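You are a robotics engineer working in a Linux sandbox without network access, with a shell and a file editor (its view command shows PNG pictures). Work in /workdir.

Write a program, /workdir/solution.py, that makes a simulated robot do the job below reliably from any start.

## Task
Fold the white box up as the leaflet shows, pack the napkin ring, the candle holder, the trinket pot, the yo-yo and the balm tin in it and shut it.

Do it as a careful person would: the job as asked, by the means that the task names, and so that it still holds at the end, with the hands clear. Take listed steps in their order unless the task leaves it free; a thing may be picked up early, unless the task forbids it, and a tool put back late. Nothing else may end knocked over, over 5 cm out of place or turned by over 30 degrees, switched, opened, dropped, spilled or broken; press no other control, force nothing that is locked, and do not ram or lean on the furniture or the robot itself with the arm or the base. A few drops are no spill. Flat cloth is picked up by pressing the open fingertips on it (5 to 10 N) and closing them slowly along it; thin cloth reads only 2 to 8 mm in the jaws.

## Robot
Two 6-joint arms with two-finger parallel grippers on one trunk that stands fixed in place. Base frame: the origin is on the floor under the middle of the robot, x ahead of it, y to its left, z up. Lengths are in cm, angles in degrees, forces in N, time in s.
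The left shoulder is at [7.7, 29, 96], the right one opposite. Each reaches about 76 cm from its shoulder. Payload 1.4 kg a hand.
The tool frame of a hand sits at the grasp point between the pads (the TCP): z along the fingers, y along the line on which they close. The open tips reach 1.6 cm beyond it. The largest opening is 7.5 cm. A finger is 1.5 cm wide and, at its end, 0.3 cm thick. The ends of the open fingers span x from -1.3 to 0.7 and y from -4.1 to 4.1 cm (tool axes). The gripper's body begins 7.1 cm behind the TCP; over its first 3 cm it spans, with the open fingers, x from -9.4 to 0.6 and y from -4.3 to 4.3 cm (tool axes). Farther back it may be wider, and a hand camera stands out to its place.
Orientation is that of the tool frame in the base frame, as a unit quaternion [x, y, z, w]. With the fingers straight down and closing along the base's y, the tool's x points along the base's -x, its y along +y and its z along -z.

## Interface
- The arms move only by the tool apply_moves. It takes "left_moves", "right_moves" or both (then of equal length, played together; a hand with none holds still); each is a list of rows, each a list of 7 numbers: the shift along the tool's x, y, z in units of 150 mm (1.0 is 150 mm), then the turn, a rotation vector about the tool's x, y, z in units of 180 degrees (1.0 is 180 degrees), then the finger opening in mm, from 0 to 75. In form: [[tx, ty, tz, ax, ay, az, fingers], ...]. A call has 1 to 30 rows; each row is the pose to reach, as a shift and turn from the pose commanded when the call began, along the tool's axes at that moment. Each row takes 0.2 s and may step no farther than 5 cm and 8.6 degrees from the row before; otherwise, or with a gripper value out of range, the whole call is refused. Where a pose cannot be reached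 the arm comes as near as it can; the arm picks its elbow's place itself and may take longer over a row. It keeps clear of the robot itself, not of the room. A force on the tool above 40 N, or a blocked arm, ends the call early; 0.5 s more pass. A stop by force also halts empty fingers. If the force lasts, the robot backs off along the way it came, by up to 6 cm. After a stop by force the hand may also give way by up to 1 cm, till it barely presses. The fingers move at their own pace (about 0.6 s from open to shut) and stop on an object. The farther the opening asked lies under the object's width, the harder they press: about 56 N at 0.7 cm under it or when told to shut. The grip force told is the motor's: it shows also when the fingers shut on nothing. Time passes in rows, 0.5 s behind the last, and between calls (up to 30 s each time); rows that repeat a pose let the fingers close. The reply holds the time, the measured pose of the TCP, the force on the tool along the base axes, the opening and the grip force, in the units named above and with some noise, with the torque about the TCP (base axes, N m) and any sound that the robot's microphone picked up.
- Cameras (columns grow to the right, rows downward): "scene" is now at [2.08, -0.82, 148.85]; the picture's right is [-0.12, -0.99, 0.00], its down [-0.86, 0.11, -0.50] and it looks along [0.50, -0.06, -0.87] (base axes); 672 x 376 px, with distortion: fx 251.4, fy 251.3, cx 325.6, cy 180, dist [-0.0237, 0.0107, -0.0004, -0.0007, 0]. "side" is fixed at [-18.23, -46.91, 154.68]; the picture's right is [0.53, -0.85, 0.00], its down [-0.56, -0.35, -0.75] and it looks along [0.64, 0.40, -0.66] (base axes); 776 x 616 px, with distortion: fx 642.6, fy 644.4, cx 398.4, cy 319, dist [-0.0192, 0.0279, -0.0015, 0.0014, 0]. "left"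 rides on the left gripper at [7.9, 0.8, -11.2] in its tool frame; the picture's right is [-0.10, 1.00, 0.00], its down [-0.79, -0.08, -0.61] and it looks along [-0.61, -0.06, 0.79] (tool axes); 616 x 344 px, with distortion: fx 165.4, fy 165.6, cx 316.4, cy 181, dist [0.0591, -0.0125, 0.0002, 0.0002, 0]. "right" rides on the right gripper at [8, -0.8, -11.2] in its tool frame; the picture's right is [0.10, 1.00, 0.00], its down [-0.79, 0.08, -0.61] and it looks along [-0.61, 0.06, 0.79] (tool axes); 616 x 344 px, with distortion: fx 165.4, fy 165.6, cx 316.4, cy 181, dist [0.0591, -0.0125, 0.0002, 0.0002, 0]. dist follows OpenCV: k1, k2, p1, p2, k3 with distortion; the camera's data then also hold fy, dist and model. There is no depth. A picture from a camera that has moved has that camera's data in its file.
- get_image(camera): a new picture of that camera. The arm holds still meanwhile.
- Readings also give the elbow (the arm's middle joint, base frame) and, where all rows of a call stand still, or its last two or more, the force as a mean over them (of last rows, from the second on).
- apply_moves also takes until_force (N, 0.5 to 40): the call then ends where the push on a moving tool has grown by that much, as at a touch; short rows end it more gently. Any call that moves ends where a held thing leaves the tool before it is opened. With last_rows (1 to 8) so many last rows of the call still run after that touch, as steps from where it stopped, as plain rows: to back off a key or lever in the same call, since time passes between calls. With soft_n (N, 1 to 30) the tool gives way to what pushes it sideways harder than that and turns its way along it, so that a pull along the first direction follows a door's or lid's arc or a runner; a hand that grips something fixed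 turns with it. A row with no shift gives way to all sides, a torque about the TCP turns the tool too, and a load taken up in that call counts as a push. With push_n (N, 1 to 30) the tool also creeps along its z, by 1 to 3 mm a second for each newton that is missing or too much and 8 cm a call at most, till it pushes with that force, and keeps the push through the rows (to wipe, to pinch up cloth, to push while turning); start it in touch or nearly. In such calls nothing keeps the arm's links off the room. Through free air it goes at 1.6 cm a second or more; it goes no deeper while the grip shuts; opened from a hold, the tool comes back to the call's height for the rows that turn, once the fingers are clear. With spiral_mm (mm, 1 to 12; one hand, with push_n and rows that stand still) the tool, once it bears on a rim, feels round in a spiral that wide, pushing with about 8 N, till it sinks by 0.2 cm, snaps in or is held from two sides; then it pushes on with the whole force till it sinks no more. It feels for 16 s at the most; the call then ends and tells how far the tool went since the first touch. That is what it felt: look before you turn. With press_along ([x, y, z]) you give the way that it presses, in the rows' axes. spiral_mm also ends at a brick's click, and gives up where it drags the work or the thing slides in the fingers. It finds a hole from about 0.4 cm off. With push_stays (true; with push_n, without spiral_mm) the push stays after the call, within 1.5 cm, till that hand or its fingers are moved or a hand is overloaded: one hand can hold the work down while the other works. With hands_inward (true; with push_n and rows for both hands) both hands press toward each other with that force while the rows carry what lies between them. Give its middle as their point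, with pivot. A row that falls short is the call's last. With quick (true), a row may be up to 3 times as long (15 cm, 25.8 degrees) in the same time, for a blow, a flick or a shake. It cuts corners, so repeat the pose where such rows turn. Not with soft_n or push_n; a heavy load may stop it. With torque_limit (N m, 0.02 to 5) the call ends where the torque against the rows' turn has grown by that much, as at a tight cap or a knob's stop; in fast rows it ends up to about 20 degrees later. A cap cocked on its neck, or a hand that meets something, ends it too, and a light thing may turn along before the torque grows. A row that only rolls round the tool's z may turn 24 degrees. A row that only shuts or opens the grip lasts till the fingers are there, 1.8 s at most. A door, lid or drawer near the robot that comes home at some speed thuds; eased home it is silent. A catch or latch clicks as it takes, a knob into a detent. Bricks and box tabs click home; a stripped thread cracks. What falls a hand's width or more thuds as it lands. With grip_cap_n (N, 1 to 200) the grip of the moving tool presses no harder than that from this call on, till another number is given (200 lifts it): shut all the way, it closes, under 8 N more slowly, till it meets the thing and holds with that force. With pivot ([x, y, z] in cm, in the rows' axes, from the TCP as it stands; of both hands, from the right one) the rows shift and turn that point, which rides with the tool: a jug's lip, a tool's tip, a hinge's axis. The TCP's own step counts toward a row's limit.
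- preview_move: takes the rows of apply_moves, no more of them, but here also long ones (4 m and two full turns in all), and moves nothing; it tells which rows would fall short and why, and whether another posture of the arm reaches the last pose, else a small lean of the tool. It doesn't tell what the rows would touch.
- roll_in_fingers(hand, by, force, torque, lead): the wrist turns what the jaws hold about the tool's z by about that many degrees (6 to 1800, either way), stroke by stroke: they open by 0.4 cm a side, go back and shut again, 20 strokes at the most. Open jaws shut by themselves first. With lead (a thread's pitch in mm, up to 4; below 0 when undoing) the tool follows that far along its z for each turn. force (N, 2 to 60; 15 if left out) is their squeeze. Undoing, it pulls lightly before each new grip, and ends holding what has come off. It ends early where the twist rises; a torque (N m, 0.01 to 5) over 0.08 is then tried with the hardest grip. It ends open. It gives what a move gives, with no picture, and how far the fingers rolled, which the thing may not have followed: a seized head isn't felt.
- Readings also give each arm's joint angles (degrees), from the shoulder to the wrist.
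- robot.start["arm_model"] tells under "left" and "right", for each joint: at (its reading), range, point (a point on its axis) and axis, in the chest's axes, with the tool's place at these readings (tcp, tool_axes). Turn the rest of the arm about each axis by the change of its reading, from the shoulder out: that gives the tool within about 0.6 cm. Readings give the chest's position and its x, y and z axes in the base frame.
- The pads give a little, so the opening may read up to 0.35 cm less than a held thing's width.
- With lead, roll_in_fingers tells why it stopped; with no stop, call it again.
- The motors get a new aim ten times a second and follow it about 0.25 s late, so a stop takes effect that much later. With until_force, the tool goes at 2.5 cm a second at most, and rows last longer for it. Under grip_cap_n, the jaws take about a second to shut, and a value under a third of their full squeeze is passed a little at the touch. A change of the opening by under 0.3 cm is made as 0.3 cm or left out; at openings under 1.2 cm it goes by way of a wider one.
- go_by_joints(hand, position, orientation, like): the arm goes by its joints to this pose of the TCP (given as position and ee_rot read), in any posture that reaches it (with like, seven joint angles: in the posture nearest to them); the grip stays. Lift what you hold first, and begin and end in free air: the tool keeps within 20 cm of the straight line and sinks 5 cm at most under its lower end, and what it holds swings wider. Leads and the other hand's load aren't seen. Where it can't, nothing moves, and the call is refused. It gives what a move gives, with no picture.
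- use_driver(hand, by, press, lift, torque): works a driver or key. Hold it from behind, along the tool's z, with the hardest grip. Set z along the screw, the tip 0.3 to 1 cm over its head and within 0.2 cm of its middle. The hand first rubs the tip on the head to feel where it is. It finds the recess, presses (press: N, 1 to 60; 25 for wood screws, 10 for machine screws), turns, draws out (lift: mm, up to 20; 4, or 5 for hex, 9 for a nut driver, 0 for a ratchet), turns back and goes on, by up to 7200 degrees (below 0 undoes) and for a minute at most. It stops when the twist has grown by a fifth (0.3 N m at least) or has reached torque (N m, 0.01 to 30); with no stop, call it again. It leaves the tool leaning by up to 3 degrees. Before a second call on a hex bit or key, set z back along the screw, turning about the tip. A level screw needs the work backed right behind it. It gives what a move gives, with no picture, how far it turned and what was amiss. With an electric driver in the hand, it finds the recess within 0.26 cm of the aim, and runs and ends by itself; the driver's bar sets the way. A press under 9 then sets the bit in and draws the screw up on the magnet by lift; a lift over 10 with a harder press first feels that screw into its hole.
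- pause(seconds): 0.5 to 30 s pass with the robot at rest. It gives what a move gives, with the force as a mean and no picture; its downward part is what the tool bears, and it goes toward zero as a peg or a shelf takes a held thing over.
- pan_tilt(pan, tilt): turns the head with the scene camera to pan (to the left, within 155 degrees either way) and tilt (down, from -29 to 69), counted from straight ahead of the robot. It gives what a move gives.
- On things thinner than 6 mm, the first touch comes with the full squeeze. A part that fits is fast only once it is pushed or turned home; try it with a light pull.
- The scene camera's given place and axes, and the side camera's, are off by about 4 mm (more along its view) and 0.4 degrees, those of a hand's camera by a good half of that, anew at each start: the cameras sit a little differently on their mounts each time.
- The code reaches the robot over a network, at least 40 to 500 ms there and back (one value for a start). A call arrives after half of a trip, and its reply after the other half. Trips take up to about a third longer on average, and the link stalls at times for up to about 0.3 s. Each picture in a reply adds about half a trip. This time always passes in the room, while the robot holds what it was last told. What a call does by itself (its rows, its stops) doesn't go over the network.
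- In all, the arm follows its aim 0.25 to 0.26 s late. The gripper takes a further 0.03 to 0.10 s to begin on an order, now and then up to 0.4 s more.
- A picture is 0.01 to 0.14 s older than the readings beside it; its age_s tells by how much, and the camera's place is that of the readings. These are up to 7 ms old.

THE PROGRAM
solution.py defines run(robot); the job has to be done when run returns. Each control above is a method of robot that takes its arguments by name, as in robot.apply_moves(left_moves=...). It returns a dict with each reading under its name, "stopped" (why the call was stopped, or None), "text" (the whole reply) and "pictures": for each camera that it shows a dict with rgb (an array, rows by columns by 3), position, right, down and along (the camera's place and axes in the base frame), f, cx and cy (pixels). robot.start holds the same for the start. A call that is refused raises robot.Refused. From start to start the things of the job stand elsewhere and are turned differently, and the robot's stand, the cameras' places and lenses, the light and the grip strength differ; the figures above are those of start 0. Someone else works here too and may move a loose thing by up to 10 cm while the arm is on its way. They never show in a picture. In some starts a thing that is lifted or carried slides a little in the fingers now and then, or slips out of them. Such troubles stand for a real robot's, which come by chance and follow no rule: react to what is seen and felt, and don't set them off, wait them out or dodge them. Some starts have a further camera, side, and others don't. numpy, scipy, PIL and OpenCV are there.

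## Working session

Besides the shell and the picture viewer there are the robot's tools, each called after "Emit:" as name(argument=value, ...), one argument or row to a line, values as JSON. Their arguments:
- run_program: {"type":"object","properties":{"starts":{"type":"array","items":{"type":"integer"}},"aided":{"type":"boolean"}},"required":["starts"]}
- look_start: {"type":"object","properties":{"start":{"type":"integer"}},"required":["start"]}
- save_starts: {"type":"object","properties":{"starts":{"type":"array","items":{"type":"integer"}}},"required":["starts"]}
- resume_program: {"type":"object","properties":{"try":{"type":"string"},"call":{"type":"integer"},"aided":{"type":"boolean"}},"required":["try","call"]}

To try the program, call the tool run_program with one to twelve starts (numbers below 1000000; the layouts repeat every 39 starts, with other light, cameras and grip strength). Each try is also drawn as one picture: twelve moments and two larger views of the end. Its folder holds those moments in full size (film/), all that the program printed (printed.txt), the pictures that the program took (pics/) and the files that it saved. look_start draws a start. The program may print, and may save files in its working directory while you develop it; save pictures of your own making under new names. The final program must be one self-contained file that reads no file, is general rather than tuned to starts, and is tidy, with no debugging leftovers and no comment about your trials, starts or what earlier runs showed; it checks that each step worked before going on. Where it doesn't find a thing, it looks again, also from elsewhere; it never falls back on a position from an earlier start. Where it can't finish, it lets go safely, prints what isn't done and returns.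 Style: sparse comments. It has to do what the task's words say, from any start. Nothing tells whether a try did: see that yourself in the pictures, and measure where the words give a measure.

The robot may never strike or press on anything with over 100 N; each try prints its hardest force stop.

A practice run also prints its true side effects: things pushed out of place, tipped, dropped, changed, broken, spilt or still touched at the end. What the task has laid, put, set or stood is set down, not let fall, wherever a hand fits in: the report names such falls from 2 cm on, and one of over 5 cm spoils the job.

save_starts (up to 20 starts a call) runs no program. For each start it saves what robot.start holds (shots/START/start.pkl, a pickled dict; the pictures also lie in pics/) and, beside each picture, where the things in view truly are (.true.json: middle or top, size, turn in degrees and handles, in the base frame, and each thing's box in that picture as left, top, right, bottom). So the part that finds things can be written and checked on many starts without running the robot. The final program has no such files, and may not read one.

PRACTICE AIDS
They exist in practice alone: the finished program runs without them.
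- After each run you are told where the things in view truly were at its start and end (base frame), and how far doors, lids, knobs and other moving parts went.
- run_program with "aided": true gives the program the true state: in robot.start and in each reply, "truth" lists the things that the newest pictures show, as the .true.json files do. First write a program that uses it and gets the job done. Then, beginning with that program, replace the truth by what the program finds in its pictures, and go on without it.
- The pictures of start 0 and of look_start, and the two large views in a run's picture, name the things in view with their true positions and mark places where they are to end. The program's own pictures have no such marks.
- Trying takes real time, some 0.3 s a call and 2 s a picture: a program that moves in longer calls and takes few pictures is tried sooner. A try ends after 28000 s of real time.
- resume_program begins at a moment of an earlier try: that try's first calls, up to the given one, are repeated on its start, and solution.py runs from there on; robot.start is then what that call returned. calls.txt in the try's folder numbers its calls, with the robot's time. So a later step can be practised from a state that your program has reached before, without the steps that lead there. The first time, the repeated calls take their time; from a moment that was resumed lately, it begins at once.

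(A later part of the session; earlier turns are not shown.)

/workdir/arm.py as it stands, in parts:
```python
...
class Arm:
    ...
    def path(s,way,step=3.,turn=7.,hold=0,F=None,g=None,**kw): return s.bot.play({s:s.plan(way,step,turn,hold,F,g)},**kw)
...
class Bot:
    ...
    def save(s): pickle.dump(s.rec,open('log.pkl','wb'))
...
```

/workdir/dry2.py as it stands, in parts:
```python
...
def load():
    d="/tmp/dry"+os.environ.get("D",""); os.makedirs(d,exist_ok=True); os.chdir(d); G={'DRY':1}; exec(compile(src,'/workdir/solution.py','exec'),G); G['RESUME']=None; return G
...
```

Emit:
run_program(
  starts=[253,254,255,256,257,260,261,262,263,265,267,269],
)

```text
start 253: the program ran to its end; ended at 1070 s after 674 calls; force stops 0; side effects: none; picture: runs/081_start253/film.png
truly, at the start (base frame, cm): white box middle [49.7, 16.1, 74.1], turned 8.0 degrees; napkin ring middle [60.4, -8.0, 75.0], turned -54.0 degrees; white box inside top [49.7, 16.3, 74.3], turned 8.0 degrees; candle holder middle [51.2, -10.5, 75.0], turned 150.0 degrees; trinket pot middle [36.2, -8.3, 75.1], turned -103.0 degrees; yo-yo middle [40.4, -18.5, 75.1], turned -33.0 degrees; balm tin middle [65.1, -16.7, 74.9], turned 174.0 degrees; white box left side middle [39.6, 14.6, 74.1], turned to -0.0 degrees (shut 90.0, open 0.0); white box left back ear middle [38.1, 24.9, 74.1], turned to 0.0 degrees (shut 90.0, open 0.0); white box left front ear middle [41.2, 4.2, 74.1], turned to -0.0 degrees (shut 90.0, open 0.0); white box back wall middle [48.2, 26.5, 74.1], turned to -0.0 degrees (shut 90.0, open 0.0); white box left lid wing middle [37.6, 35.3, 74.1], turned to 0.0 degrees (shut 90.0, open 0.0); white box front wall middle [51.3, 5.7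, 74.1], turned to -0.0 degrees (shut 90.0, open 0.0); white box wall top middle [51.7, 2.9, 74.1], turned to -0.0 degrees (shut 90.0, open 0.0); white box inner wall middle [52.1, 0.1, 74.1], turned to -0.0 degrees (shut 90.0, open 0.0); white box lid middle [46.7, 36.3, 74.1], turned to 0.0 degrees (shut 90.0, open 0.0)
truly, at the end (base frame, cm): white box middle [39.3, -1.4, 74.1], turned -1.0 degrees; napkin ring middle [35.2, -4.4, 75.3], turned 5.0 degrees; white box inside top [39.3, -1.2, 74.3], turned -1.0 degrees; candle holder middle [43.0, -4.6, 75.3], turned -129.0 degrees; trinket pot middle [38.4, -0.6, 75.4], turned -46.0 degrees; yo-yo middle [35.7, 3.6, 75.4], turned 32.0 degrees; balm tin middle [42.8, 3.6, 75.2], turned -106.0 degrees; white box wall top middle [39.2, -9.0, 79.2], turned to 91.6 degrees (shut 90.0, open 0.0); white box left front ear middle [34.4, -8.9, 76.7], turned to 89.6 degrees (shut 90.0, open 0.0); white box front wall middle [39.2, -9.3, 76.7], turned to 89.5 degrees (shut 90.0, open 0.0)
truly, parts that move: white box left side turns from 90 (shut) to 0 (open) degrees: -0 at the start, -0 to 155.8 on the way, 89.4 at the end; white box left back ear turns from 90 (shut) to 0 (open) degrees: 0 at the start, -61.5 to 164 on the way, 89.5 at the end; white box left front ear turns from 90 (shut) to 0 (open) degrees: -0 at the start, -61.6 to 164.5 on the way, 89.6 at the end; white box back wall turns from 90 (shut) to 0 (open) degrees: -0 at the start, -0.2 to 90.5 on the way, 87.5 at the end; white box left lid wing turns from 90 (shut) to 0 (open) degrees: 0 at the start, 0 to 172 on the way, 89.7 at the end; white box front wall turns from 90 (shut) to 0 (open) degrees: -0 at the start, -0.3 to 90.5 on the way, 89.5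 at the end; white box wall top turns from 90 (shut) to 0 (open) degrees: -0 at the start, -0.7 to 91.7 on the way, 91.6 at the end; white box inner wall turns from 90 (shut) to 0 (open) degrees: -0 at the start, -0 to 126.7 on the way, 88.8 at the end
The box is folded, packed and shut.

start 254: the program ran to its end; ended at 1175 s after 670 calls; force stops 0; side effects: none; picture: runs/081_start254/film.png
truly, at the start (base frame, cm): white box middle [51.7, 9.2, 74.1], turned 19.0 degrees; napkin ring middle [35.5, -16.5, 75.0], turned 91.0 degrees; white box inside top [51.6, 9.3, 74.3], turned 19.0 degrees; candle holder middle [37.5, -25.0, 75.0], turned 19.0 degrees; trinket pot middle [47.7, -22.6, 75.1], turned 126.0 degrees; yo-yo middle [37.3, -8.2, 75.1], turned -179.0 degrees; balm tin middle [60.9, -17.9, 74.9], turned 10.0 degrees; white box left back ear middle [38.7, 15.8, 74.1], turned to 0.0 degrees (shut 90.0, open 0.0); white box left side middle [42.0, 5.9, 74.1], turned to -0.0 degrees (shut 90.0, open 0.0); white box left lid wing middle [36.4, 25.9, 74.1], turned to 0.0 degrees (shut 90.0, open 0.0); white box left front ear middle [45.4, -4.0, 74.1], turned to -0.0 degrees (shut 90.0, open 0.0); white box back wall middle [48.3, 19.1, 74.1], turned to -0.0 degrees (shut 90.0, open 0.0); white box lid middle [45.2, 28.5, 74.1], turned to 0.0 degrees (shut 90.0, open 0.0); white box inner wall middle [56.9, -6.2, 74.1], turned to -0.0 degrees (shut 90.0, open 0.0); white box front wall middle [55.0, -0.8, 74.1], turned to -0.0 degrees (shut 90.0, open 0.0); white box wall top middle [56.0, -3.5, 74.1], turned to -0.0 degrees (shut 90.0, open 0.0)
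truly, at the end (base frame, cm): white box middle [39.1, -1.3, 74.1], turned -3.0 degrees; napkin ring middle [35.1, -4.3, 75.3], turned 155.0 degrees; white box inside top [39.1, -1.1, 74.3], turned -3.0 degrees; candle holder middle [42.7, -4.5, 75.3], turned 93.0 degrees; trinket pot middle [39.2, -0.3, 75.4], turned -158.0 degrees; yo-yo middle [35.6, 2.9, 75.4], turned -126.0 degrees; balm tin middle [42.9, 3.3, 75.2], turned 81.0 degrees; white box wall top middle [38.8, -8.9, 79.2], turned to 91.1 degrees (shut 90.0, open 0.0); white box left front ear middle [34.0, -8.6, 76.7], turned to 89.6 degrees (shut 90.0, open 0.0); white box front wall middle [38.7, -9.2, 76.7], turned to 89.4 degrees (shut 90.0, open 0.0)
truly, parts that move: white box left back ear turns from 90 (shut) to 0 (open) degrees: 0 at the start, -63.9 to 165.7 on the way, 89.5 at the end; white box left side turns from 90 (shut) to 0 (open) degrees: -0 at the start, -0 to 156.8 on the way, 89.5 at the end; white box left lid wing turns from 90 (shut) to 0 (open) degrees: 0 at the start, 0 to 172 on the way, 92.5 at the end; white box left front ear turns from 90 (shut) to 0 (open) degrees: -0 at the start, -63.9 to 166.3 on the way, 89.6 at the end; white box back wall turns from 90 (shut) to 0 (open) degrees: -0 at the start, -0.2 to 90.5 on the way, 87.6 at the end; white box lid turns from 90 (shut) to 0 (open) degrees: 0 at the start, -0.4 to 93.5 on the way, 92.7 at the end; white box inner wall turns from 90 (shut) to 0 (open) degrees: -0 at the start, -0 to 127.2 on the way, 88.1 at the end; white box front wall turns from 90 (shut) to 0 (open) degrees: -0 at the start, -0.3 to 90.5 on the way, 89.4 at the end
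The box is folded, packed and shut.

start 255: the program ran to its end; ended at 1454 s after 747 calls; force stops 2, the hardest at 40 N; side effects: none; picture: runs/081_start255/film.png
truly, at the start (base frame, cm): white box middle [36.3, 14.7, 74.1], turned 39.0 degrees; napkin ring middle [22.3, -16.3, 75.0], turned 156.0 degrees; white box inside top [36.2, 14.8, 74.3], turned 39.0 degrees; candle holder middle [21.5, -6.8, 75.0], turned -133.0 degrees; trinket pot middle [19.8, 3.0, 75.1], turned 133.0 degrees; yo-yo middle [50.1, -10.5, 75.1], turned -111.0 degrees; balm tin middle [34.2, -8.6, 74.9], turned -2.0 degrees; white box left side middle [28.4, 8.2, 74.1], turned to -0.0 degrees (shut 90.0, open 0.0); white box left front ear middle [35.0, 0.1, 74.1], turned to -0.0 degrees (shut 90.0, open 0.0); white box front wall middle [42.9, 6.6, 74.1], turned to -0.0 degrees (shut 90.0, open 0.0); white box left back ear middle [21.8, 16.3, 74.1], turned to 0.0 degrees (shut 90.0, open 0.0); white box wall top middle [44.7, 4.3, 74.1], turned to -0.0 degrees (shut 90.0, open 0.0); white box back wall middle [29.6, 22.8, 74.1], turned to -0.0 degrees (shut 90.0, open 0.0); white box inner wall middle [46.5, 2.1, 74.1], turned to -0.0 degrees (shut 90.0, open 0.0); white box right side middle [44.2, 21.1, 74.1], turned to -0.0 degrees (shut 90.0, open 0.0); white box right front ear middle [50.8, 13.0, 74.1], turned to -0.0 degrees (shut 90.0, open 0.0)
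truly, at the end (base frame, cm): white box middle [39.1, -1.5, 74.1], turned 0.0 degrees; napkin ring middle [35.3, -4.4, 75.3], turned 170.0 degrees; white box inside top [39.1, -1.3, 74.3], turned 0.0 degrees; candle holder middle [43.1, -4.1, 75.3], turned -56.0 degrees; trinket pot middle [38.6, -0.4, 75.4], turned -115.0 degrees; yo-yo middle [35.5, 3.5, 75.4], turned -51.0 degrees; balm tin middle [42.6, 3.5, 75.2], turned 48.0 degrees; white box wall top middle [39.0, -9.1, 79.2], turned to 92.0 degrees (shut 90.0, open 0.0); white box left front ear middle [34.3, -9.0, 76.7], turned to 89.6 degrees (shut 90.0, open 0.0); white box front wall middle [39.0, -9.4, 76.7], turned to 89.5 degrees (shut 90.0, open 0.0); white box inner wall middle [39.0, -8.7, 76.7], turned to 88.3 degrees (shut 90.0, open 0.0)
truly, parts that move: white box left side turns from 90 (shut) to 0 (open) degrees: -0 at the start, -0 to 156.2 on the way, 89.4 at the end; white box left front ear turns from 90 (shut) to 0 (open) degrees: -0 at the start, -60.5 to 165.5 on the way, 89.6 at the end; white box front wall turns from 90 (shut) to 0 (open) degrees: -0 at the start, -0.3 to 90.5 on the way, 89.5 at the end; white box left back ear turns from 90 (shut) to 0 (open) degrees: 0 at the start, -60.4 to 163 on the way, 89.5 at the end; white box wall top turns from 90 (shut) to 0 (open) degrees: -0 at the start, -0.4 to 92.3 on the way, 92 at the end; white box back wall turns from 90 (shut) to 0 (open) degrees: -0 at the start, -0.2 to 90.5 on the way, 87.6 at the end; white box inner wall turns from 90 (shut) to 0 (open) degrees: -0 at the start, -0 to 126.7 on the way, 88.3 at the end; white box right side turns from 90 (shut) to 0 (open) degrees: -0 at the start, -0 to 159.2 on the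 way, 89.4 at the end
The box is folded, packed and shut.

start 256: the program ran to its end; ended at 1031 s after 672 calls; force stops 0; side effects: none; picture: runs/081_start256/film.png
truly, at the start (base frame, cm): white box middle [43.5, 17.8, 74.1], turned 34.0 degrees; napkin ring middle [32.3, -8.5, 75.0], turned 74.0 degrees; white box inside top [43.4, 18.0, 74.3], turned 34.0 degrees; candle holder middle [28.0, -20.9, 75.0], turned -160.0 degrees; trinket pot middle [46.2, -21.7, 75.1], turned -135.0 degrees; yo-yo middle [31.8, -1.0, 75.1], turned 104.0 degrees; balm tin middle [47.4, -12.4, 74.9], turned -121.0 degrees; white box left side middle [35.1, 12.1, 74.1], turned to -0.0 degrees (shut 90.0, open 0.0); white box left back ear middle [29.2, 20.8, 74.1], turned to 0.0 degrees (shut 90.0, open 0.0); white box back wall middle [37.7, 26.5, 74.1], turned to -0.0 degrees (shut 90.0, open 0.0); white box left front ear middle [41.0, 3.4, 74.1], turned to -0.0 degrees (shut 90.0, open 0.0); white box front wall middle [49.4, 9.2, 74.1], turned to -0.0 degrees (shut 90.0, open 0.0); white box right side middle [52.0, 23.6, 74.1], turned to -0.0 degrees (shut 90.0, open 0.0); white box wall top middle [51.0, 6.8, 74.1], turned to -0.0 degrees (shut 90.0, open 0.0); white box left lid wing middle [24.3, 29.9, 74.1], turned to 0.0 degrees (shut 90.0, open 0.0); white box right back ear middle [46.1, 32.2, 74.1], turned to 0.0 degrees (shut 90.0, open 0.0)
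truly, at the end (base frame, cm): white box middle [39.0, -1.8, 74.1], turned 0.0 degrees; napkin ring middle [35.0, -5.3, 75.3], turned 127.0 degrees; white box inside top [39.0, -1.6, 74.3], turned 0.0 degrees; candle holder middle [42.8, -5.0, 75.3], turned -147.0 degrees; trinket pot middle [38.5, -0.6, 75.4], turned -58.0 degrees; yo-yo middle [35.3, 2.9, 75.4], turned 140.0 degrees; balm tin middle [42.5, 3.2, 75.2], turned -60.0 degrees; white box wall top middle [39.0, -9.4, 79.2], turned to 91.8 degrees (shut 90.0, open 0.0); white box left front ear middle [34.3, -9.4, 76.7], turned to 89.6 degrees (shut 90.0, open 0.0); white box front wall middle [39.0, -9.7, 76.7], turned to 89.5 degrees (shut 90.0, open 0.0); white box inner wall middle [39.0, -9.1, 76.7], turned to 88.3 degrees (shut 90.0, open 0.0); white box lid flap middle [39.0, -8.6, 77.1], turned to 86.0 degrees (shut 90.0, open 0.0)
truly, parts that move: white box left side turns from 90 (shut) to 0 (open) degrees: -0 at the start, -0 to 156.8 on the way, 89.4 at the end; white box left back ear turns from 90 (shut) to 0 (open) degrees: 0 at the start, -62.9 to 162.6 on the way, 89.5 at the end; white box back wall turns from 90 (shut) to 0 (open) degrees: -0 at the start, -0.2 to 90.5 on the way, 87.6 at the end; white box left front ear turns from 90 (shut) to 0 (open) degrees: -0 at the start, -63 to 164.3 on the way, 89.6 at the end; white box front wall turns from 90 (shut) to 0 (open) degrees: -0 at the start, -0.2 to 90.6 on the way, 89.5 at the end; white box right side turns from 90 (shut) to 0 (open) degrees: -0 at the start, -0 to 159.6 on the way, 89.4 at the end; white box wall top turns from 90 (shut) to 0 (open) degrees: -0 at the start, -0.9 to 92.2 on the way, 91.8 at the end; white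 box left lid wing turns from 90 (shut) to 0 (open) degrees: 0 at the start, 0 to 169.6 on the way, 89.3 at the end
The box is folded, packed and shut.

start 257: the program ran to its end; ended at 1250 s after 661 calls; force stops 0; side effects: none; picture: runs/081_start257/film.png
truly, at the start (base frame, cm): white box middle [43.7, 20.5, 74.2], turned -16.0 degrees; napkin ring middle [40.7, -20.6, 75.0], turned 1.0 degrees; white box inside top [43.7, 20.7, 74.3], turned -16.0 degrees; candle holder middle [57.5, -6.5, 75.0], turned 123.0 degrees; trinket pot middle [36.9, 0.9, 75.1], turned 176.0 degrees; yo-yo middle [60.4, 7.4, 75.1], turned -99.0 degrees; balm tin middle [52.0, -23.0, 74.9], turned -37.0 degrees; white box left side middle [33.9, 23.4, 74.2], turned to -0.0 degrees (shut 90.0, open 0.0); white box left front ear middle [30.9, 13.3, 74.2], turned to 0.0 degrees (shut 90.0, open 0.0); white box front wall middle [40.7, 10.5, 74.2], turned to -0.0 degrees (shut 90.0, open 0.0); white box wall top middle [39.9, 7.7, 74.1], turned to 0.0 degrees (shut 90.0, open 0.0); white box left back ear middle [36.8, 33.4, 74.1], turned to 0.0 degrees (shut 90.0, open 0.0); white box inner wall middle [39.1, 5.0, 74.1], turned to 0.0 degrees (shut 90.0, open 0.0); white box back wall middle [46.6, 30.6, 74.2], turned to 0.0 degrees (shut 90.0, open 0.0); white box right side middle [53.5, 17.7, 74.2], turned to -0.0 degrees (shut 90.0, open 0.0); white box right front ear middle [50.5, 7.6, 74.2], turned to -0.0 degrees (shut 90.0, open 0.0)
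truly, at the end (base frame, cm): white box middle [39.0, -1.5, 74.1], turned -5.0 degrees; napkin ring middle [34.7, -4.3, 75.3], turned 62.0 degrees; white box inside top [39.0, -1.3, 74.3], turned -5.0 degrees; candle holder middle [42.8, -4.7, 75.3], turned -179.0 degrees; trinket pot middle [38.3, -0.1, 75.4], turned -142.0 degrees; yo-yo middle [35.4, 3.7, 75.4], turned -52.0 degrees; balm tin middle [42.8, 3.2, 75.2], turned 37.0 degrees; white box wall top middle [38.4, -9.1, 79.2], turned to 92.3 degrees (shut 90.0, open 0.0); white box left front ear middle [33.6, -8.7, 76.7], turned to 89.6 degrees (shut 90.0, open 0.0); white box front wall middle [38.3, -9.4, 76.7], turned to 89.5 degrees (shut 90.0, open 0.0); white box inner wall middle [38.4, -8.8, 76.7], turned to 88.1 degrees (shut 90.0, open 0.0)
truly, parts that move: white box left side turns from 90 (shut) to 0 (open) degrees: -0 at the start, -0 to 160.6 on the way, 89.5 at the end; white box left front ear turns from 90 (shut) to 0 (open) degrees: 0 at the start, -77 to 165 on the way, 89.6 at the end; white box front wall turns from 90 (shut) to 0 (open) degrees: -0 at the start, -0.5 to 90.5 on the way, 89.5 at the end; white box wall top turns from 90 (shut) to 0 (open) degrees: 0 at the start, -0.5 to 92.4 on the way, 92.3 at the end; white box left back ear turns from 90 (shut) to 0 (open) degrees: 0 at the start, -77 to 161.8 on the way, 89.5 at the end; white box inner wall turns from 90 (shut) to 0 (open) degrees: 0 at the start, 0 to 129.7 on the way, 88.1 at the end; white box back wall turns from 90 (shut) to 0 (open) degrees: 0 at the start, -0.2 to 90.5 on the way, 87.6 at the end; white box right side turns from 90 (shut) to 0 (open) degrees: -0 at the start, -0 to 158.7 on the way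, 89.3 at the end
The box is folded, packed and shut.

start 260: the program ran to its end; ended at 1312 s after 689 calls; force stops 1, the hardest at 40 N; side effects: none; picture: runs/081_start260/film.png
truly, at the start (base frame, cm): white box middle [48.1, 21.9, 74.1], turned 24.0 degrees; napkin ring middle [53.4, -2.9, 75.0], turned 131.0 degrees; white box inside top [48.0, 22.0, 74.3], turned 24.0 degrees; candle holder middle [34.9, -24.7, 75.0], turned 21.0 degrees; trinket pot middle [35.5, 2.3, 75.1], turned -135.0 degrees; yo-yo middle [30.2, -6.3, 75.1], turned 47.0 degrees; balm tin middle [43.4, -12.3, 74.9], turned -179.0 degrees; white box left side middle [38.8, 17.7, 74.1], turned to -0.0 degrees (shut 90.0, open 0.0); white box left back ear middle [34.4, 27.2, 74.1], turned to 0.0 degrees (shut 90.0, open 0.0); white box left front ear middle [43.1, 8.1, 74.1], turned to -0.0 degrees (shut 90.0, open 0.0); white box back wall middle [43.7, 31.4, 74.1], turned to -0.0 degrees (shut 90.0, open 0.0); white box front wall middle [52.4, 12.4, 74.1], turned to -0.0 degrees (shut 90.0, open 0.0); white box left lid wing middle [31.1, 37.0, 74.1], turned to 0.0 degrees (shut 90.0, open 0.0); white box wall top middle [53.6, 9.7, 74.1], turned to -0.0 degrees (shut 90.0, open 0.0); white box inner wall middle [54.8, 7.1, 74.1], turned to -0.0 degrees (shut 90.0, open 0.0); white box lid middle [39.6, 40.5, 74.1], turned to 0.0 degrees (shut 90.0, open 0.0)
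truly, at the end (base frame, cm): white box middle [39.5, -1.4, 74.1], turned -5.0 degrees; napkin ring middle [35.3, -4.6, 75.3], turned -176.0 degrees; white box inside top [39.5, -1.3, 74.3], turned -5.0 degrees; candle holder middle [43.1, -4.8, 75.3], turned 91.0 degrees; trinket pot middle [39.3, -0.7, 75.4], turned -97.0 degrees; yo-yo middle [36.5, 3.3, 75.4], turned 52.0 degrees; balm tin middle [43.8, 3.1, 75.2], turned -123.0 degrees; white box wall top middle [38.9, -9.0, 79.2], turned to 91.9 degrees (shut 90.0, open 0.0); white box left front ear middle [34.2, -8.6, 76.7], turned to 89.6 degrees (shut 90.0, open 0.0); white box front wall middle [38.9, -9.3, 76.7], turned to 89.5 degrees (shut 90.0, open 0.0)
truly, parts that move: white box left side turns from 90 (shut) to 0 (open) degrees: -0 at the start, -0 to 158.7 on the way, 89.2 at the end; white box left back ear turns from 90 (shut) to 0 (open) degrees: 0 at the start, -70.6 to 164.3 on the way, 89.5 at the end; white box left front ear turns from 90 (shut) to 0 (open) degrees: -0 at the start, -70.7 to 163.9 on the way, 89.6 at the end; white box back wall turns from 90 (shut) to 0 (open) degrees: -0 at the start, -0.3 to 90.5 on the way, 87.6 at the end; white box front wall turns from 90 (shut) to 0 (open) degrees: -0 at the start, -0.2 to 90.5 on the way, 89.5 at the end; white box left lid wing turns from 90 (shut) to 0 (open) degrees: 0 at the start, 0 to 172 on the way, 92.8 at the end; white box wall top turns from 90 (shut) to 0 (open) degrees: -0 at the start, -0.6 to 91.9 on the way, 91.9 at the end; white box inner wall turns from 90 (shut) to 0 (open) degrees: -0 at the start, -0 to 127.9 on the way, 88.5 at the end
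The box is folded, packed and shut.

start 261: the program ran to its end; ended at 1176 s after 672 calls; force stops 0; side effects: none; picture: runs/081_start261/film.png
truly, at the start (base frame, cm): white box middle [48.1, 20.1, 74.1], turned -29.0 degrees; napkin ring middle [52.6, -6.2, 75.0], turned 153.0 degrees; white box inside top [48.2, 20.2, 74.3], turned -29.0 degrees; candle holder middle [31.9, -9.3, 75.0], turned 60.0 degrees; trinket pot middle [32.9, 3.2, 75.1], turned -127.0 degrees; yo-yo middle [38.7, -18.9, 75.1], turned 118.0 degrees; balm tin middle [52.6, -15.8, 74.9], turned -53.0 degrees; white box left front ear middle [34.1, 15.8, 74.1], turned to -0.0 degrees (shut 90.0, open 0.0); white box wall top middle [41.7, 8.4, 74.1], turned to -0.0 degrees (shut 90.0, open 0.0); white box inner wall middle [40.3, 5.9, 74.1], turned to -0.0 degrees (shut 90.0, open 0.0); white box front wall middle [43.1, 10.9, 74.1], turned to -0.0 degrees (shut 90.0, open 0.0); white box left side middle [39.2, 25.0, 74.1], turned to -0.0 degrees (shut 90.0, open 0.0); white box right front ear middle [52.0, 5.9, 74.1], turned to -0.0 degrees (shut 90.0, open 0.0); white box left back ear middle [44.3, 34.1, 74.1], turned to 0.0 degrees (shut 90.0, open 0.0); white box right side middle [57.1, 15.1, 74.1], turned to -0.0 degrees (shut 90.0, open 0.0); white box back wall middle [53.2, 29.2, 74.1], turned to -0.0 degrees (shut 90.0, open 0.0)
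truly, at the end (base frame, cm): white box middle [39.4, -1.5, 74.1], turned -3.0 degrees; napkin ring middle [35.4, -4.7, 75.3], turned -146.0 degrees; white box inside top [39.4, -1.3, 74.3], turned -3.0 degrees; candle holder middle [43.0, -4.9, 75.3], turned 99.0 degrees; trinket pot middle [39.3, -0.6, 75.4], turned -90.0 degrees; balm tin middle [43.2, 3.4, 75.2], turned 12.0 degrees; white box wall top middle [39.1, -9.1, 79.2], turned to 91.1 degrees (shut 90.0, open 0.0); white box left front ear middle [34.3, -8.8, 76.7], turned to 89.6 degrees (shut 90.0, open 0.0); white box front wall middle [39.0, -9.4, 76.7], turned to 89.5 degrees (shut 90.0, open 0.0)
truly, parts that move: white box left front ear turns from 90 (shut) to 0 (open) degrees: -0 at the start, -70.8 to 165.7 on the way, 89.6 at the end; white box wall top turns from 90 (shut) to 0 (open) degrees: -0 at the start, -1.1 to 91.2 on the way, 91.1 at the end; white box inner wall turns from 90 (shut) to 0 (open) degrees: -0 at the start, -0 to 127.9 on the way, 89.3 at the end; white box front wall turns from 90 (shut) to 0 (open) degrees: -0 at the start, -0.2 to 90.5 on the way, 89.5 at the end; white box left side turns from 90 (shut) to 0 (open) degrees: -0 at the start, -0 to 159 on the way, 89.3 at the end; white box right front ear turns from 90 (shut) to 0 (open) degrees: -0 at the start, -65.3 to 165.5 on the way, 89.6 at the end; white box left back ear turns from 90 (shut) to 0 (open) degrees: 0 at the start, -70.8 to 164.2 on the way, 89.5 at the end; white box right side turns from 90 (shut) to 0 (open) degrees: -0 at the start, -0 to 157.6 on the way, 89.2 at the end
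The box is folded, packed and shut.

start 262: the program ran to its end; ended at 1124 s after 644 calls; force stops 0; side effects: none; picture: runs/081_start262/film.png
truly, at the start (base frame, cm): white box middle [40.3, 21.9, 74.1], turned 8.0 degrees; napkin ring middle [40.8, -13.0, 75.0], turned -77.0 degrees; white box inside top [40.3, 22.1, 74.3], turned 8.0 degrees; candle holder middle [39.6, -25.4, 75.0], turned 97.0 degrees; trinket pot middle [32.2, -9.9, 75.1], turned 38.0 degrees; yo-yo middle [55.7, -17.6, 75.1], turned -125.0 degrees; balm tin middle [47.3, -5.2, 74.9], turned -77.0 degrees; white box left front ear middle [31.6, 10.2, 74.1], turned to -0.0 degrees (shut 90.0, open 0.0); white box front wall middle [41.7, 11.5, 74.1], turned to -0.0 degrees (shut 90.0, open 0.0); white box wall top middle [42.1, 8.7, 74.1], turned to -0.0 degrees (shut 90.0, open 0.0); white box inner wall middle [42.5, 5.9, 74.1], turned to -0.0 degrees (shut 90.0, open 0.0); white box left side middle [30.2, 20.6, 74.1], turned to -0.0 degrees (shut 90.0, open 0.0); white box right front ear middle [51.8, 12.9, 74.1], turned to -0.0 degrees (shut 90.0, open 0.0); white box left back ear middle [28.8, 30.9, 74.1], turned to 0.0 degrees (shut 90.0, open 0.0); white box right side middle [50.5, 23.3, 74.1], turned to -0.0 degrees (shut 90.0, open 0.0); white box back wall middle [38.9, 32.3, 74.1], turned to -0.0 degrees (shut 90.0, open 0.0)
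truly, at the end (base frame, cm): white box middle [38.6, -1.2, 74.1], turned 2.0 degrees; napkin ring middle [34.7, -4.9, 75.3], turned -17.0 degrees; white box inside top [38.6, -1.1, 74.3], turned 2.0 degrees; candle holder middle [42.4, -4.1, 75.3], turned -163.0 degrees; trinket pot middle [38.1, -1.0, 75.4], turned 78.0 degrees; yo-yo middle [34.8, 2.9, 75.4], turned -48.0 degrees; balm tin middle [42.7, 3.6, 75.2], turned -19.0 degrees; white box wall top middle [38.8, -8.8, 79.2], turned to 91.9 degrees (shut 90.0, open 0.0); white box left front ear middle [34.1, -9.0, 76.7], turned to 89.6 degrees (shut 90.0, open 0.0)
truly, parts that move: white box left front ear turns from 90 (shut) to 0 (open) degrees: -0 at the start, -69 to 164.7 on the way, 89.6 at the end; white box front wall turns from 90 (shut) to 0 (open) degrees: -0 at the start, -0.3 to 90.5 on the way, 89.5 at the end; white box wall top turns from 90 (shut) to 0 (open) degrees: -0 at the start, -0.5 to 92 on the way, 91.9 at the end; white box inner wall turns from 90 (shut) to 0 (open) degrees: -0 at the start, -0 to 127.3 on the way, 88.5 at the end; white box left side turns from 90 (shut) to 0 (open) degrees: -0 at the start, -0 to 158.1 on the way, 89.4 at the end; white box right front ear turns from 90 (shut) to 0 (open) degrees: -0 at the start, -70.5 to 165.5 on the way, 89.6 at the end; white box left back ear turns from 90 (shut) to 0 (open) degrees: 0 at the start, -68.9 to 164.3 on the way, 89.5 at the end; white box right side turns from 90 (shut) to 0 (open) degrees: -0 at the start, -0 to 158.9 on the way, 89.4 at the end
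The box is folded, packed and shut.

start 263: the program ran to its end; ended at 1186 s after 729 calls; force stops 1, the hardest at 40 N; side effects: none; picture: runs/081_start263/film.png
truly, at the start (base frame, cm): white box middle [46.4, 20.1, 74.1], turned -1.0 degrees; napkin ring middle [29.6, 2.2, 75.0], turned 118.0 degrees; white box inside top [46.4, 20.3, 74.3], turned -1.0 degrees; candle holder middle [28.0, -18.0, 75.0], turned 162.0 degrees; trinket pot middle [54.3, -15.4, 75.1], turned -48.0 degrees; yo-yo middle [28.1, -5.8, 75.1], turned 166.0 degrees; balm tin middle [43.8, -11.6, 74.9], turned -62.0 degrees; white box left side middle [36.2, 20.2, 74.1], turned to -0.0 degrees (shut 90.0, open 0.0); white box left front ear middle [36.1, 9.7, 74.1], turned to -0.0 degrees (shut 90.0, open 0.0); white box left back ear middle [36.3, 30.6, 74.1], turned to 0.0 degrees (shut 90.0, open 0.0); white box front wall middle [46.3, 9.6, 74.1], turned to -0.0 degrees (shut 90.0, open 0.0); white box back wall middle [46.5, 30.6, 74.1], turned to -0.0 degrees (shut 90.0, open 0.0); white box wall top middle [46.3, 6.7, 74.1], turned to -0.0 degrees (shut 90.0, open 0.0); white box inner wall middle [46.3, 3.9, 74.1], turned to -0.0 degrees (shut 90.0, open 0.0); white box right side middle [56.7, 20.0, 74.1], turned to -0.0 degrees (shut 90.0, open 0.0); white box left lid wing middle [37.5, 40.9, 74.1], turned to 0.0 degrees (shut 90.0, open 0.0)
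truly, at the end (base frame, cm): white box middle [39.0, -1.0, 74.1], turned -3.0 degrees; napkin ring middle [34.9, -4.1, 75.3], turned 154.0 degrees; white box inside top [39.0, -0.9, 74.3], turned -3.0 degrees; candle holder middle [42.7, -4.3, 75.3], turned -176.0 degrees; trinket pot middle [38.7, 0.1, 75.4], turned 24.0 degrees; yo-yo middle [35.8, 3.9, 75.4], turned -160.0 degrees; balm tin middle [43.1, 3.8, 75.2], turned -7.0 degrees; white box wall top middle [38.7, -8.6, 79.2], turned to 92.0 degrees (shut 90.0, open 0.0); white box left front ear middle [33.9, -8.4, 76.7], turned to 89.6 degrees (shut 90.0, open 0.0); white box front wall middle [38.7, -9.0, 76.7], turned to 89.5 degrees (shut 90.0, open 0.0)
truly, parts that move: white box left side turns from 90 (shut) to 0 (open) degrees: -0 at the start, -0 to 159.6 on the way, 89.4 at the end; white box left front ear turns from 90 (shut) to 0 (open) degrees: -0 at the start, -73.6 to 163 on the way, 89.6 at the end; white box left back ear turns from 90 (shut) to 0 (open) degrees: 0 at the start, -73.6 to 163.3 on the way, 89.4 at the end; white box front wall turns from 90 (shut) to 0 (open) degrees: -0 at the start, -0.3 to 90.5 on the way, 89.5 at the end; white box back wall turns from 90 (shut) to 0 (open) degrees: -0 at the start, -0.2 to 90.5 on the way, 87.6 at the end; white box wall top turns from 90 (shut) to 0 (open) degrees: -0 at the start, -1 to 92.1 on the way, 92 at the end; white box inner wall turns from 90 (shut) to 0 (open) degrees: -0 at the start, -0 to 127.4 on the way, 88.4 at the end; white box right side turns from 90 (shut) to 0 (open) degrees: -0 at the start, -0 to 153.5 on the way, 89.4 at the end
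The box is folded, packed and shut.

start 265: the program ran to its end; ended at 995 s after 640 calls; force stops 0; side effects: none; picture: runs/081_start265/film.png
truly, at the start (base frame, cm): white box middle [42.3, 12.4, 74.1], turned 7.0 degrees; napkin ring middle [32.5, -11.8, 75.0], turned 46.0 degrees; white box inside top [42.3, 12.6, 74.3], turned 7.0 degrees; candle holder middle [37.6, -21.9, 75.0], turned 35.0 degrees; trinket pot middle [50.5, -12.4, 75.1], turned -80.0 degrees; yo-yo middle [57.1, -24.5, 75.1], turned 47.0 degrees; balm tin middle [58.6, -11.4, 74.9], turned -140.0 degrees; white box left side middle [32.1, 11.2, 74.1], turned to -0.0 degrees (shut 90.0, open 0.0); white box left front ear middle [33.4, 0.8, 74.1], turned to -0.0 degrees (shut 90.0, open 0.0); white box left back ear middle [31.0, 21.6, 74.1], turned to 0.0 degrees (shut 90.0, open 0.0); white box front wall middle [43.5, 2.0, 74.1], turned to -0.0 degrees (shut 90.0, open 0.0); white box back wall middle [41.1, 22.8, 74.1], turned to -0.0 degrees (shut 90.0, open 0.0); white box wall top middle [43.8, -0.9, 74.1], turned to -0.0 degrees (shut 90.0, open 0.0); white box inner wall middle [44.2, -3.7, 74.1], turned to -0.0 degrees (shut 90.0, open 0.0); white box left lid wing middle [30.8, 32.0, 74.1], turned to 0.0 degrees (shut 90.0, open 0.0); white box right side middle [52.4, 13.6, 74.1], turned to -0.0 degrees (shut 90.0, open 0.0)
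truly, at the end (base frame, cm): white box middle [39.1, -2.3, 74.1], turned -2.0 degrees; napkin ring middle [35.0, -5.5, 75.3], turned 95.0 degrees; white box inside top [39.2, -2.2, 74.3], turned -2.0 degrees; candle holder middle [42.7, -5.5, 75.3], turned 99.0 degrees; trinket pot middle [39.8, -0.7, 75.4], turned -12.0 degrees; balm tin middle [43.0, 2.6, 75.2], turned -82.0 degrees; white box wall top middle [38.9, -9.9, 79.2], turned to 90.7 degrees (shut 90.0, open 0.0); white box left front ear middle [34.1, -9.8, 76.7], turned to 89.6 degrees (shut 90.0, open 0.0); white box front wall middle [38.9, -10.3, 76.7], turned to 89.5 degrees (shut 90.0, open 0.0); white box lid flap middle [38.9, -9.1, 77.6], turned to 88.1 degrees (shut 90.0, open 0.0); white box inner wall middle [38.9, -9.6, 76.7], turned to 88.8 degrees (shut 90.0, open 0.0)
truly, parts that move: white box left side turns from 90 (shut) to 0 (open) degrees: -0 at the start, -0 to 155.6 on the way, 89.4 at the end; white box left front ear turns from 90 (shut) to 0 (open) degrees: -0 at the start, -60.2 to 166 on the way, 89.6 at the end; white box left back ear turns from 90 (shut) to 0 (open) degrees: 0 at the start, -60.1 to 166.2 on the way, 89.5 at the end; white box front wall turns from 90 (shut) to 0 (open) degrees: -0 at the start, -0.3 to 90.5 on the way, 89.5 at the end; white box back wall turns from 90 (shut) to 0 (open) degrees: -0 at the start, -0.3 to 90.5 on the way, 88.9 at the end; white box wall top turns from 90 (shut) to 0 (open) degrees: -0 at the start, -0.9 to 92.4 on the way, 90.7 at the end; white box inner wall turns from 90 (shut) to 0 (open) degrees: -0 at the start, -0 to 126.9 on the way, 88.8 at the end; white box left lid wing turns from 90 (shut) to 0 (open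) degrees: 0 at the start, 0 to 172 on the way, 92.1 at the end
The box is folded, packed and shut.

start 267: the program ran to its end; ended at 1358 s after 712 calls; force stops 0; side effects: none; picture: runs/081_start267/film.png
truly, at the start (base frame, cm): white box middle [47.7, 28.9, 74.1], turned 16.0 degrees; napkin ring middle [37.1, -8.3, 75.0], turned -68.0 degrees; white box inside top [47.7, 29.0, 74.3], turned 16.0 degrees; candle holder middle [34.0, -19.9, 75.0], turned -108.0 degrees; trinket pot middle [33.1, 16.2, 75.1], turned -138.0 degrees; yo-yo middle [51.4, -13.6, 75.1], turned 143.0 degrees; balm tin middle [45.2, -2.7, 74.9], turned 86.0 degrees; white box left front ear middle [40.8, 16.0, 74.1], turned to -0.0 degrees (shut 90.0, open 0.0); white box left side middle [37.9, 26.1, 74.1], turned to -0.0 degrees (shut 90.0, open 0.0); white box front wall middle [50.6, 18.8, 74.1], turned to -0.0 degrees (shut 90.0, open 0.0); white box wall top middle [51.4, 16.0, 74.1], turned to -0.0 degrees (shut 90.0, open 0.0); white box inner wall middle [52.2, 13.3, 74.1], turned to -0.0 degrees (shut 90.0, open 0.0); white box left back ear middle [35.1, 36.1, 74.1], turned to 0.0 degrees (shut 90.0, open 0.0); white box back wall middle [44.9, 38.9, 74.1], turned to -0.0 degrees (shut 90.0, open 0.0); white box right front ear middle [60.4, 21.6, 74.1], turned to -0.0 degrees (shut 90.0, open 0.0); white box right side middle [57.6, 31.7, 74.1], turned to -0.0 degrees (shut 90.0, open 0.0)
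truly, at the end (base frame, cm): white box middle [38.8, -1.8, 74.1], turned 0.0 degrees; napkin ring middle [34.8, -5.0, 75.3], turned -22.0 degrees; white box inside top [38.8, -1.6, 74.3], turned 0.0 degrees; candle holder middle [42.8, -4.9, 75.3], turned -45.0 degrees; trinket pot middle [38.6, -0.2, 75.4], turned -92.0 degrees; balm tin middle [42.5, 3.2, 75.2], turned 95.0 degrees; white box wall top middle [38.9, -9.4, 79.2], turned to 91.7 degrees (shut 90.0, open 0.0); white box left front ear middle [34.1, -9.4, 76.7], turned to 89.6 degrees (shut 90.0, open 0.0); white box front wall middle [38.9, -9.7, 76.7], turned to 89.5 degrees (shut 90.0, open 0.0); white box inner wall middle [38.9, -9.0, 76.7], turned to 88.4 degrees (shut 90.0, open 0.0); white box lid flap middle [38.9, -8.6, 77.1], turned to 86.0 degrees (shut 90.0, open 0.0)
truly, parts that move: white box left front ear turns from 90 (shut) to 0 (open) degrees: -0 at the start, -68.6 to 166.7 on the way, 89.6 at the end; white box left side turns from 90 (shut) to 0 (open) degrees: -0 at the start, -0 to 158.2 on the way, 89.4 at the end; white box front wall turns from 90 (shut) to 0 (open) degrees: -0 at the start, -0.5 to 90.5 on the way, 89.5 at the end; white box wall top turns from 90 (shut) to 0 (open) degrees: -0 at the start, -1.2 to 92.1 on the way, 91.7 at the end; white box inner wall turns from 90 (shut) to 0 (open) degrees: -0 at the start, -0 to 128.2 on the way, 88.4 at the end; white box left back ear turns from 90 (shut) to 0 (open) degrees: 0 at the start, -68.6 to 164.4 on the way, 89.5 at the end; white box back wall turns from 90 (shut) to 0 (open) degrees: -0 at the start, -1 to 90.5 on the way, 87.5 at the end; white box right front ear turns from 90 (shut) to 0 (open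) degrees: -0 at the start, -72.9 to 164.7 on the way, 89.6 at the end
The box is folded, packed and shut.

start 269: the program ran to its end; ended at 1087 s after 703 calls; force stops 2, the hardest at 40 N; side effects: none; picture: runs/081_start269/film.png
truly, at the start (base frame, cm): white box middle [41.3, 25.8, 74.1], turned -33.0 degrees; napkin ring middle [41.4, -11.1, 75.0], turned -156.0 degrees; white box inside top [41.4, 25.9, 74.3], turned -33.0 degrees; candle holder middle [45.5, 0.9, 75.0], turned 63.0 degrees; trinket pot middle [32.8, -0.2, 75.1], turned 132.0 degrees; yo-yo middle [31.9, -14.7, 75.1], turned -158.0 degrees; balm tin middle [41.6, -24.9, 74.9], turned -171.0 degrees; white box inner wall middle [32.4, 12.2, 74.1], turned to -0.0 degrees (shut 90.0, open 0.0); white box wall top middle [34.0, 14.6, 74.1], turned to -0.0 degrees (shut 90.0, open 0.0); white box front wall middle [35.6, 17.0, 74.1], turned to -0.0 degrees (shut 90.0, open 0.0); white box right front ear middle [44.1, 11.4, 74.1], turned to -0.0 degrees (shut 90.0, open 0.0); white box left front ear middle [27.0, 22.6, 74.1], turned to -0.0 degrees (shut 90.0, open 0.0); white box right side middle [49.9, 20.2, 74.1], turned to -0.0 degrees (shut 90.0, open 0.0); white box left side middle [32.8, 31.4, 74.1], turned to -0.0 degrees (shut 90.0, open 0.0); white box back wall middle [47.0, 34.5, 74.1], turned to -0.0 degrees (shut 90.0, open 0.0); white box right back ear middle [55.6, 28.9, 74.1], turned to 0.0 degrees (shut 90.0, open 0.0)
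truly, at the end (base frame, cm): white box middle [38.9, -1.9, 74.1], turned -1.0 degrees; napkin ring middle [34.8, -4.9, 75.3], turned -99.0 degrees; white box inside top [38.9, -1.7, 74.3], turned -1.0 degrees; candle holder middle [42.5, -4.8, 75.3], turned 107.0 degrees; trinket pot middle [38.4, -0.5, 75.4], turned 174.0 degrees; yo-yo middle [35.4, 3.1, 75.4], turned -114.0 degrees; balm tin middle [42.6, 3.1, 75.2], turned -93.0 degrees; white box wall top middle [38.7, -9.5, 79.2], turned to 91.4 degrees (shut 90.0, open 0.0); white box left front ear middle [34.0, -9.4, 76.7], turned to 89.6 degrees (shut 90.0, open 0.0); white box front wall middle [38.7, -9.8, 76.7], turned to 89.5 degrees (shut 90.0, open 0.0); white box inner wall middle [38.8, -9.2, 76.7], turned to 88.9 degrees (shut 90.0, open 0.0); white box lid flap middle [38.8, -8.7, 77.1], turned to 85.7 degrees (shut 90.0, open 0.0)
truly, parts that move: white box inner wall turns from 90 (shut) to 0 (open) degrees: -0 at the start, -0 to 126.7 on the way, 88.9 at the end; white box wall top turns from 90 (shut) to 0 (open) degrees: -0 at the start, -0.5 to 91.6 on the way, 91.4 at the end; white box front wall turns from 90 (shut) to 0 (open) degrees: -0 at the start, -0.2 to 90.5 on the way, 89.5 at the end; white box right front ear turns from 90 (shut) to 0 (open) degrees: -0 at the start, -60.7 to 165.7 on the way, 89.6 at the end; white box left front ear turns from 90 (shut) to 0 (open) degrees: -0 at the start, -68.5 to 164.2 on the way, 89.6 at the end; white box right side turns from 90 (shut) to 0 (open) degrees: -0 at the start, -0 to 156.2 on the way, 89.2 at the end; white box left side turns from 90 (shut) to 0 (open) degrees: -0 at the start, -0 to 158.3 on the way, 89.4 at the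 end; white box back wall turns from 90 (shut) to 0 (open) degrees: -0 at the start, -0.2 to 90.5 on the way, 87.5 at the end
The box is folded, packed and shut.
```

```bash
cd /workdir && ls runs/081_start261 runs/081_start261/film; ls runs/081_start261/pics | tail -5; python3 -c "
from PIL import Image
print(Image.open('runs/081_start261/film.png').size)
import glob
for f in sorted(glob.glob('runs/081_start261/film/*')): 
    try: print(f, Image.open(f).size)
    except Exception as e: print(f)
"
```

```text
runs/081_start261:
calls.txt
film
film.png
pics
printed.txt
solution.py

runs/081_start261/film:
00_0s.png
01_54s.png
02_130s.png
03_199s.png
04_312s.png
05_414s.png
06_604s.png
07_723s.png
08_808s.png
09_946s.png
10_1099s.png
11_1176s.png
701_right.png
709_scene.json
709_scene.png
710_right.json
710_right.png
(1280, 1000)
runs/081_start261/film/00_0s.png (640, 400)
runs/081_start261/film/01_54s.png (640, 400)
runs/081_start261/film/02_130s.png (640, 400)
runs/081_start261/film/03_199s.png (640, 400)
runs/081_start261/film/04_312s.png (640, 400)
runs/081_start261/film/05_414s.png (640, 400)
runs/081_start261/film/06_604s.png (640, 400)
runs/081_start261/film/07_723s.png (640, 400)
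runs/081_start261/film/08_808s.png (640, 400)
runs/081_start261/film/09_946s.png (640, 400)
runs/081_start261/film/10_1099s.png (640, 400)
runs/081_start261/film/11_1176s.png (640, 400)
```

View /workdir/runs/081_start261/film.png

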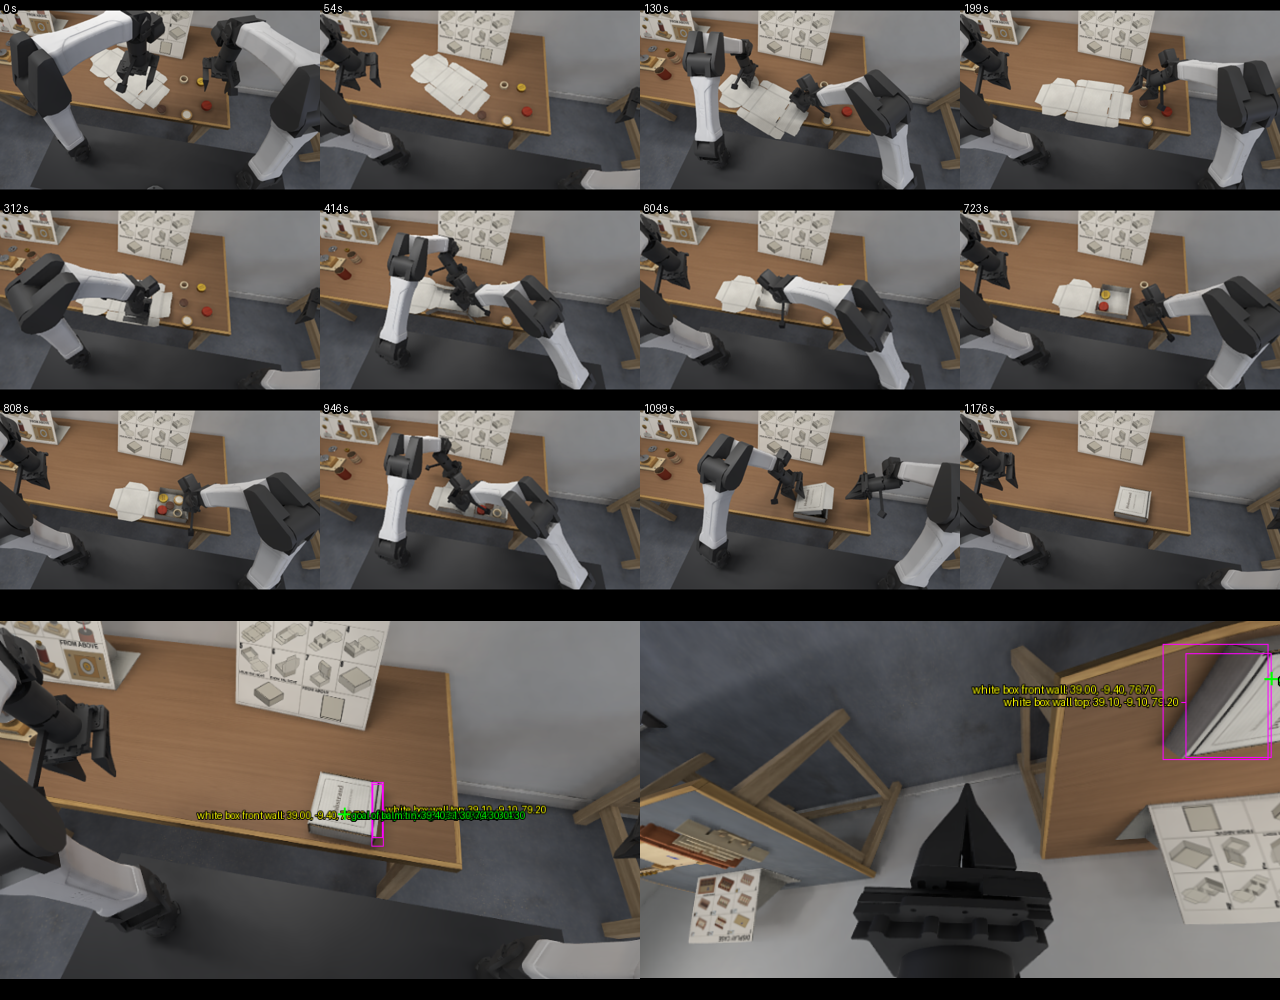

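```bash
cd /workdir && cat > t40.py <<'E'
import sys,glob,json,numpy as np,cv2,os
from PIL import Image, ImageDraw
run=sys.argv[1]
ds=sorted(glob.glob(f'runs/{run}_start*'))
def crop(f,p=(39,-1.5,77),half=14,size=260):
    j=json.load(open(f[:-4]+'.json')); im=Image.open(f).convert('RGB')
    d=np.array(p)-j['position']; z=d@j['along']
    u=j['cx']+j['f']*(d@j['right'])/z; v=j['cy']+j['f']*(d@j['down'])/z
    h=half*j['f']/z
    return im.crop((int(u-h),int(v-h),int(u+h),int(v+h))).resize((size,size),Image.BICUBIC)
S=260
out=Image.new('RGB',(S*6,S*((len(ds)+2)//3)))
for i,d in enumerate(ds):
    sc=sorted(glob.glob(d+'/pics/*_scene.png'),key=lambda f:int(os.path.basename(f).split('_')[0]))
    a=crop(sc[-1]); ImageDraw.Draw(a).text((4,4),d[-9:]+' '+os.path.basename(sc[-1]),fill='yellow')
    e=Image.open(sorted(glob.glob(d+'/film/11_*'))[0]).convert('RGB')
    k=int(sys.argv[2]) if len(sys.argv)>2 else -8
    b=crop(sc[k]); ImageDraw.Draw(b).text((4,4),os.path.basename(sc[k]),fill='yellow')
    out.paste(b,(S*2*(i%3),S*(i//3))); out.paste(a,(S*(2*(i%3)+1),S*(i//3)))
out.save('m40.png')
E
cat runs/081_start261/pics/709_scene.json | head -c 600; ls runs/081_start261/pics | grep scene.png | tail -22 | tr '\n' ' '; python3 t40.py 081 -12
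```

```text
{"position": [2.02, 1.17, 148.83], "right": [0.174, -0.9848, 0.0], "down": [-0.8537, -0.1508, -0.4985], "along": [0.4909, 0.0867, -0.8669], "f": 332.2, "cx": 325.6, "cy": 180.0, "fy": 332.1, "dist": [-0.0237, 0.0107, -0.0004, -0.0007, 0], "model": "radial", "age_s": 0.05}144_scene.png 147_scene.png 152_scene.png 155_scene.png 158_scene.png 161_scene.png 164_scene.png 167_scene.png 230_scene.png 261_scene.png 353_scene.png 356_scene.png 396_scene.png 398_scene.png 411_scene.png 415_scene.png 498_scene.png 500_scene.png 645_scene.png 674_scene.png 700_scene.png 709_scene.png 
```

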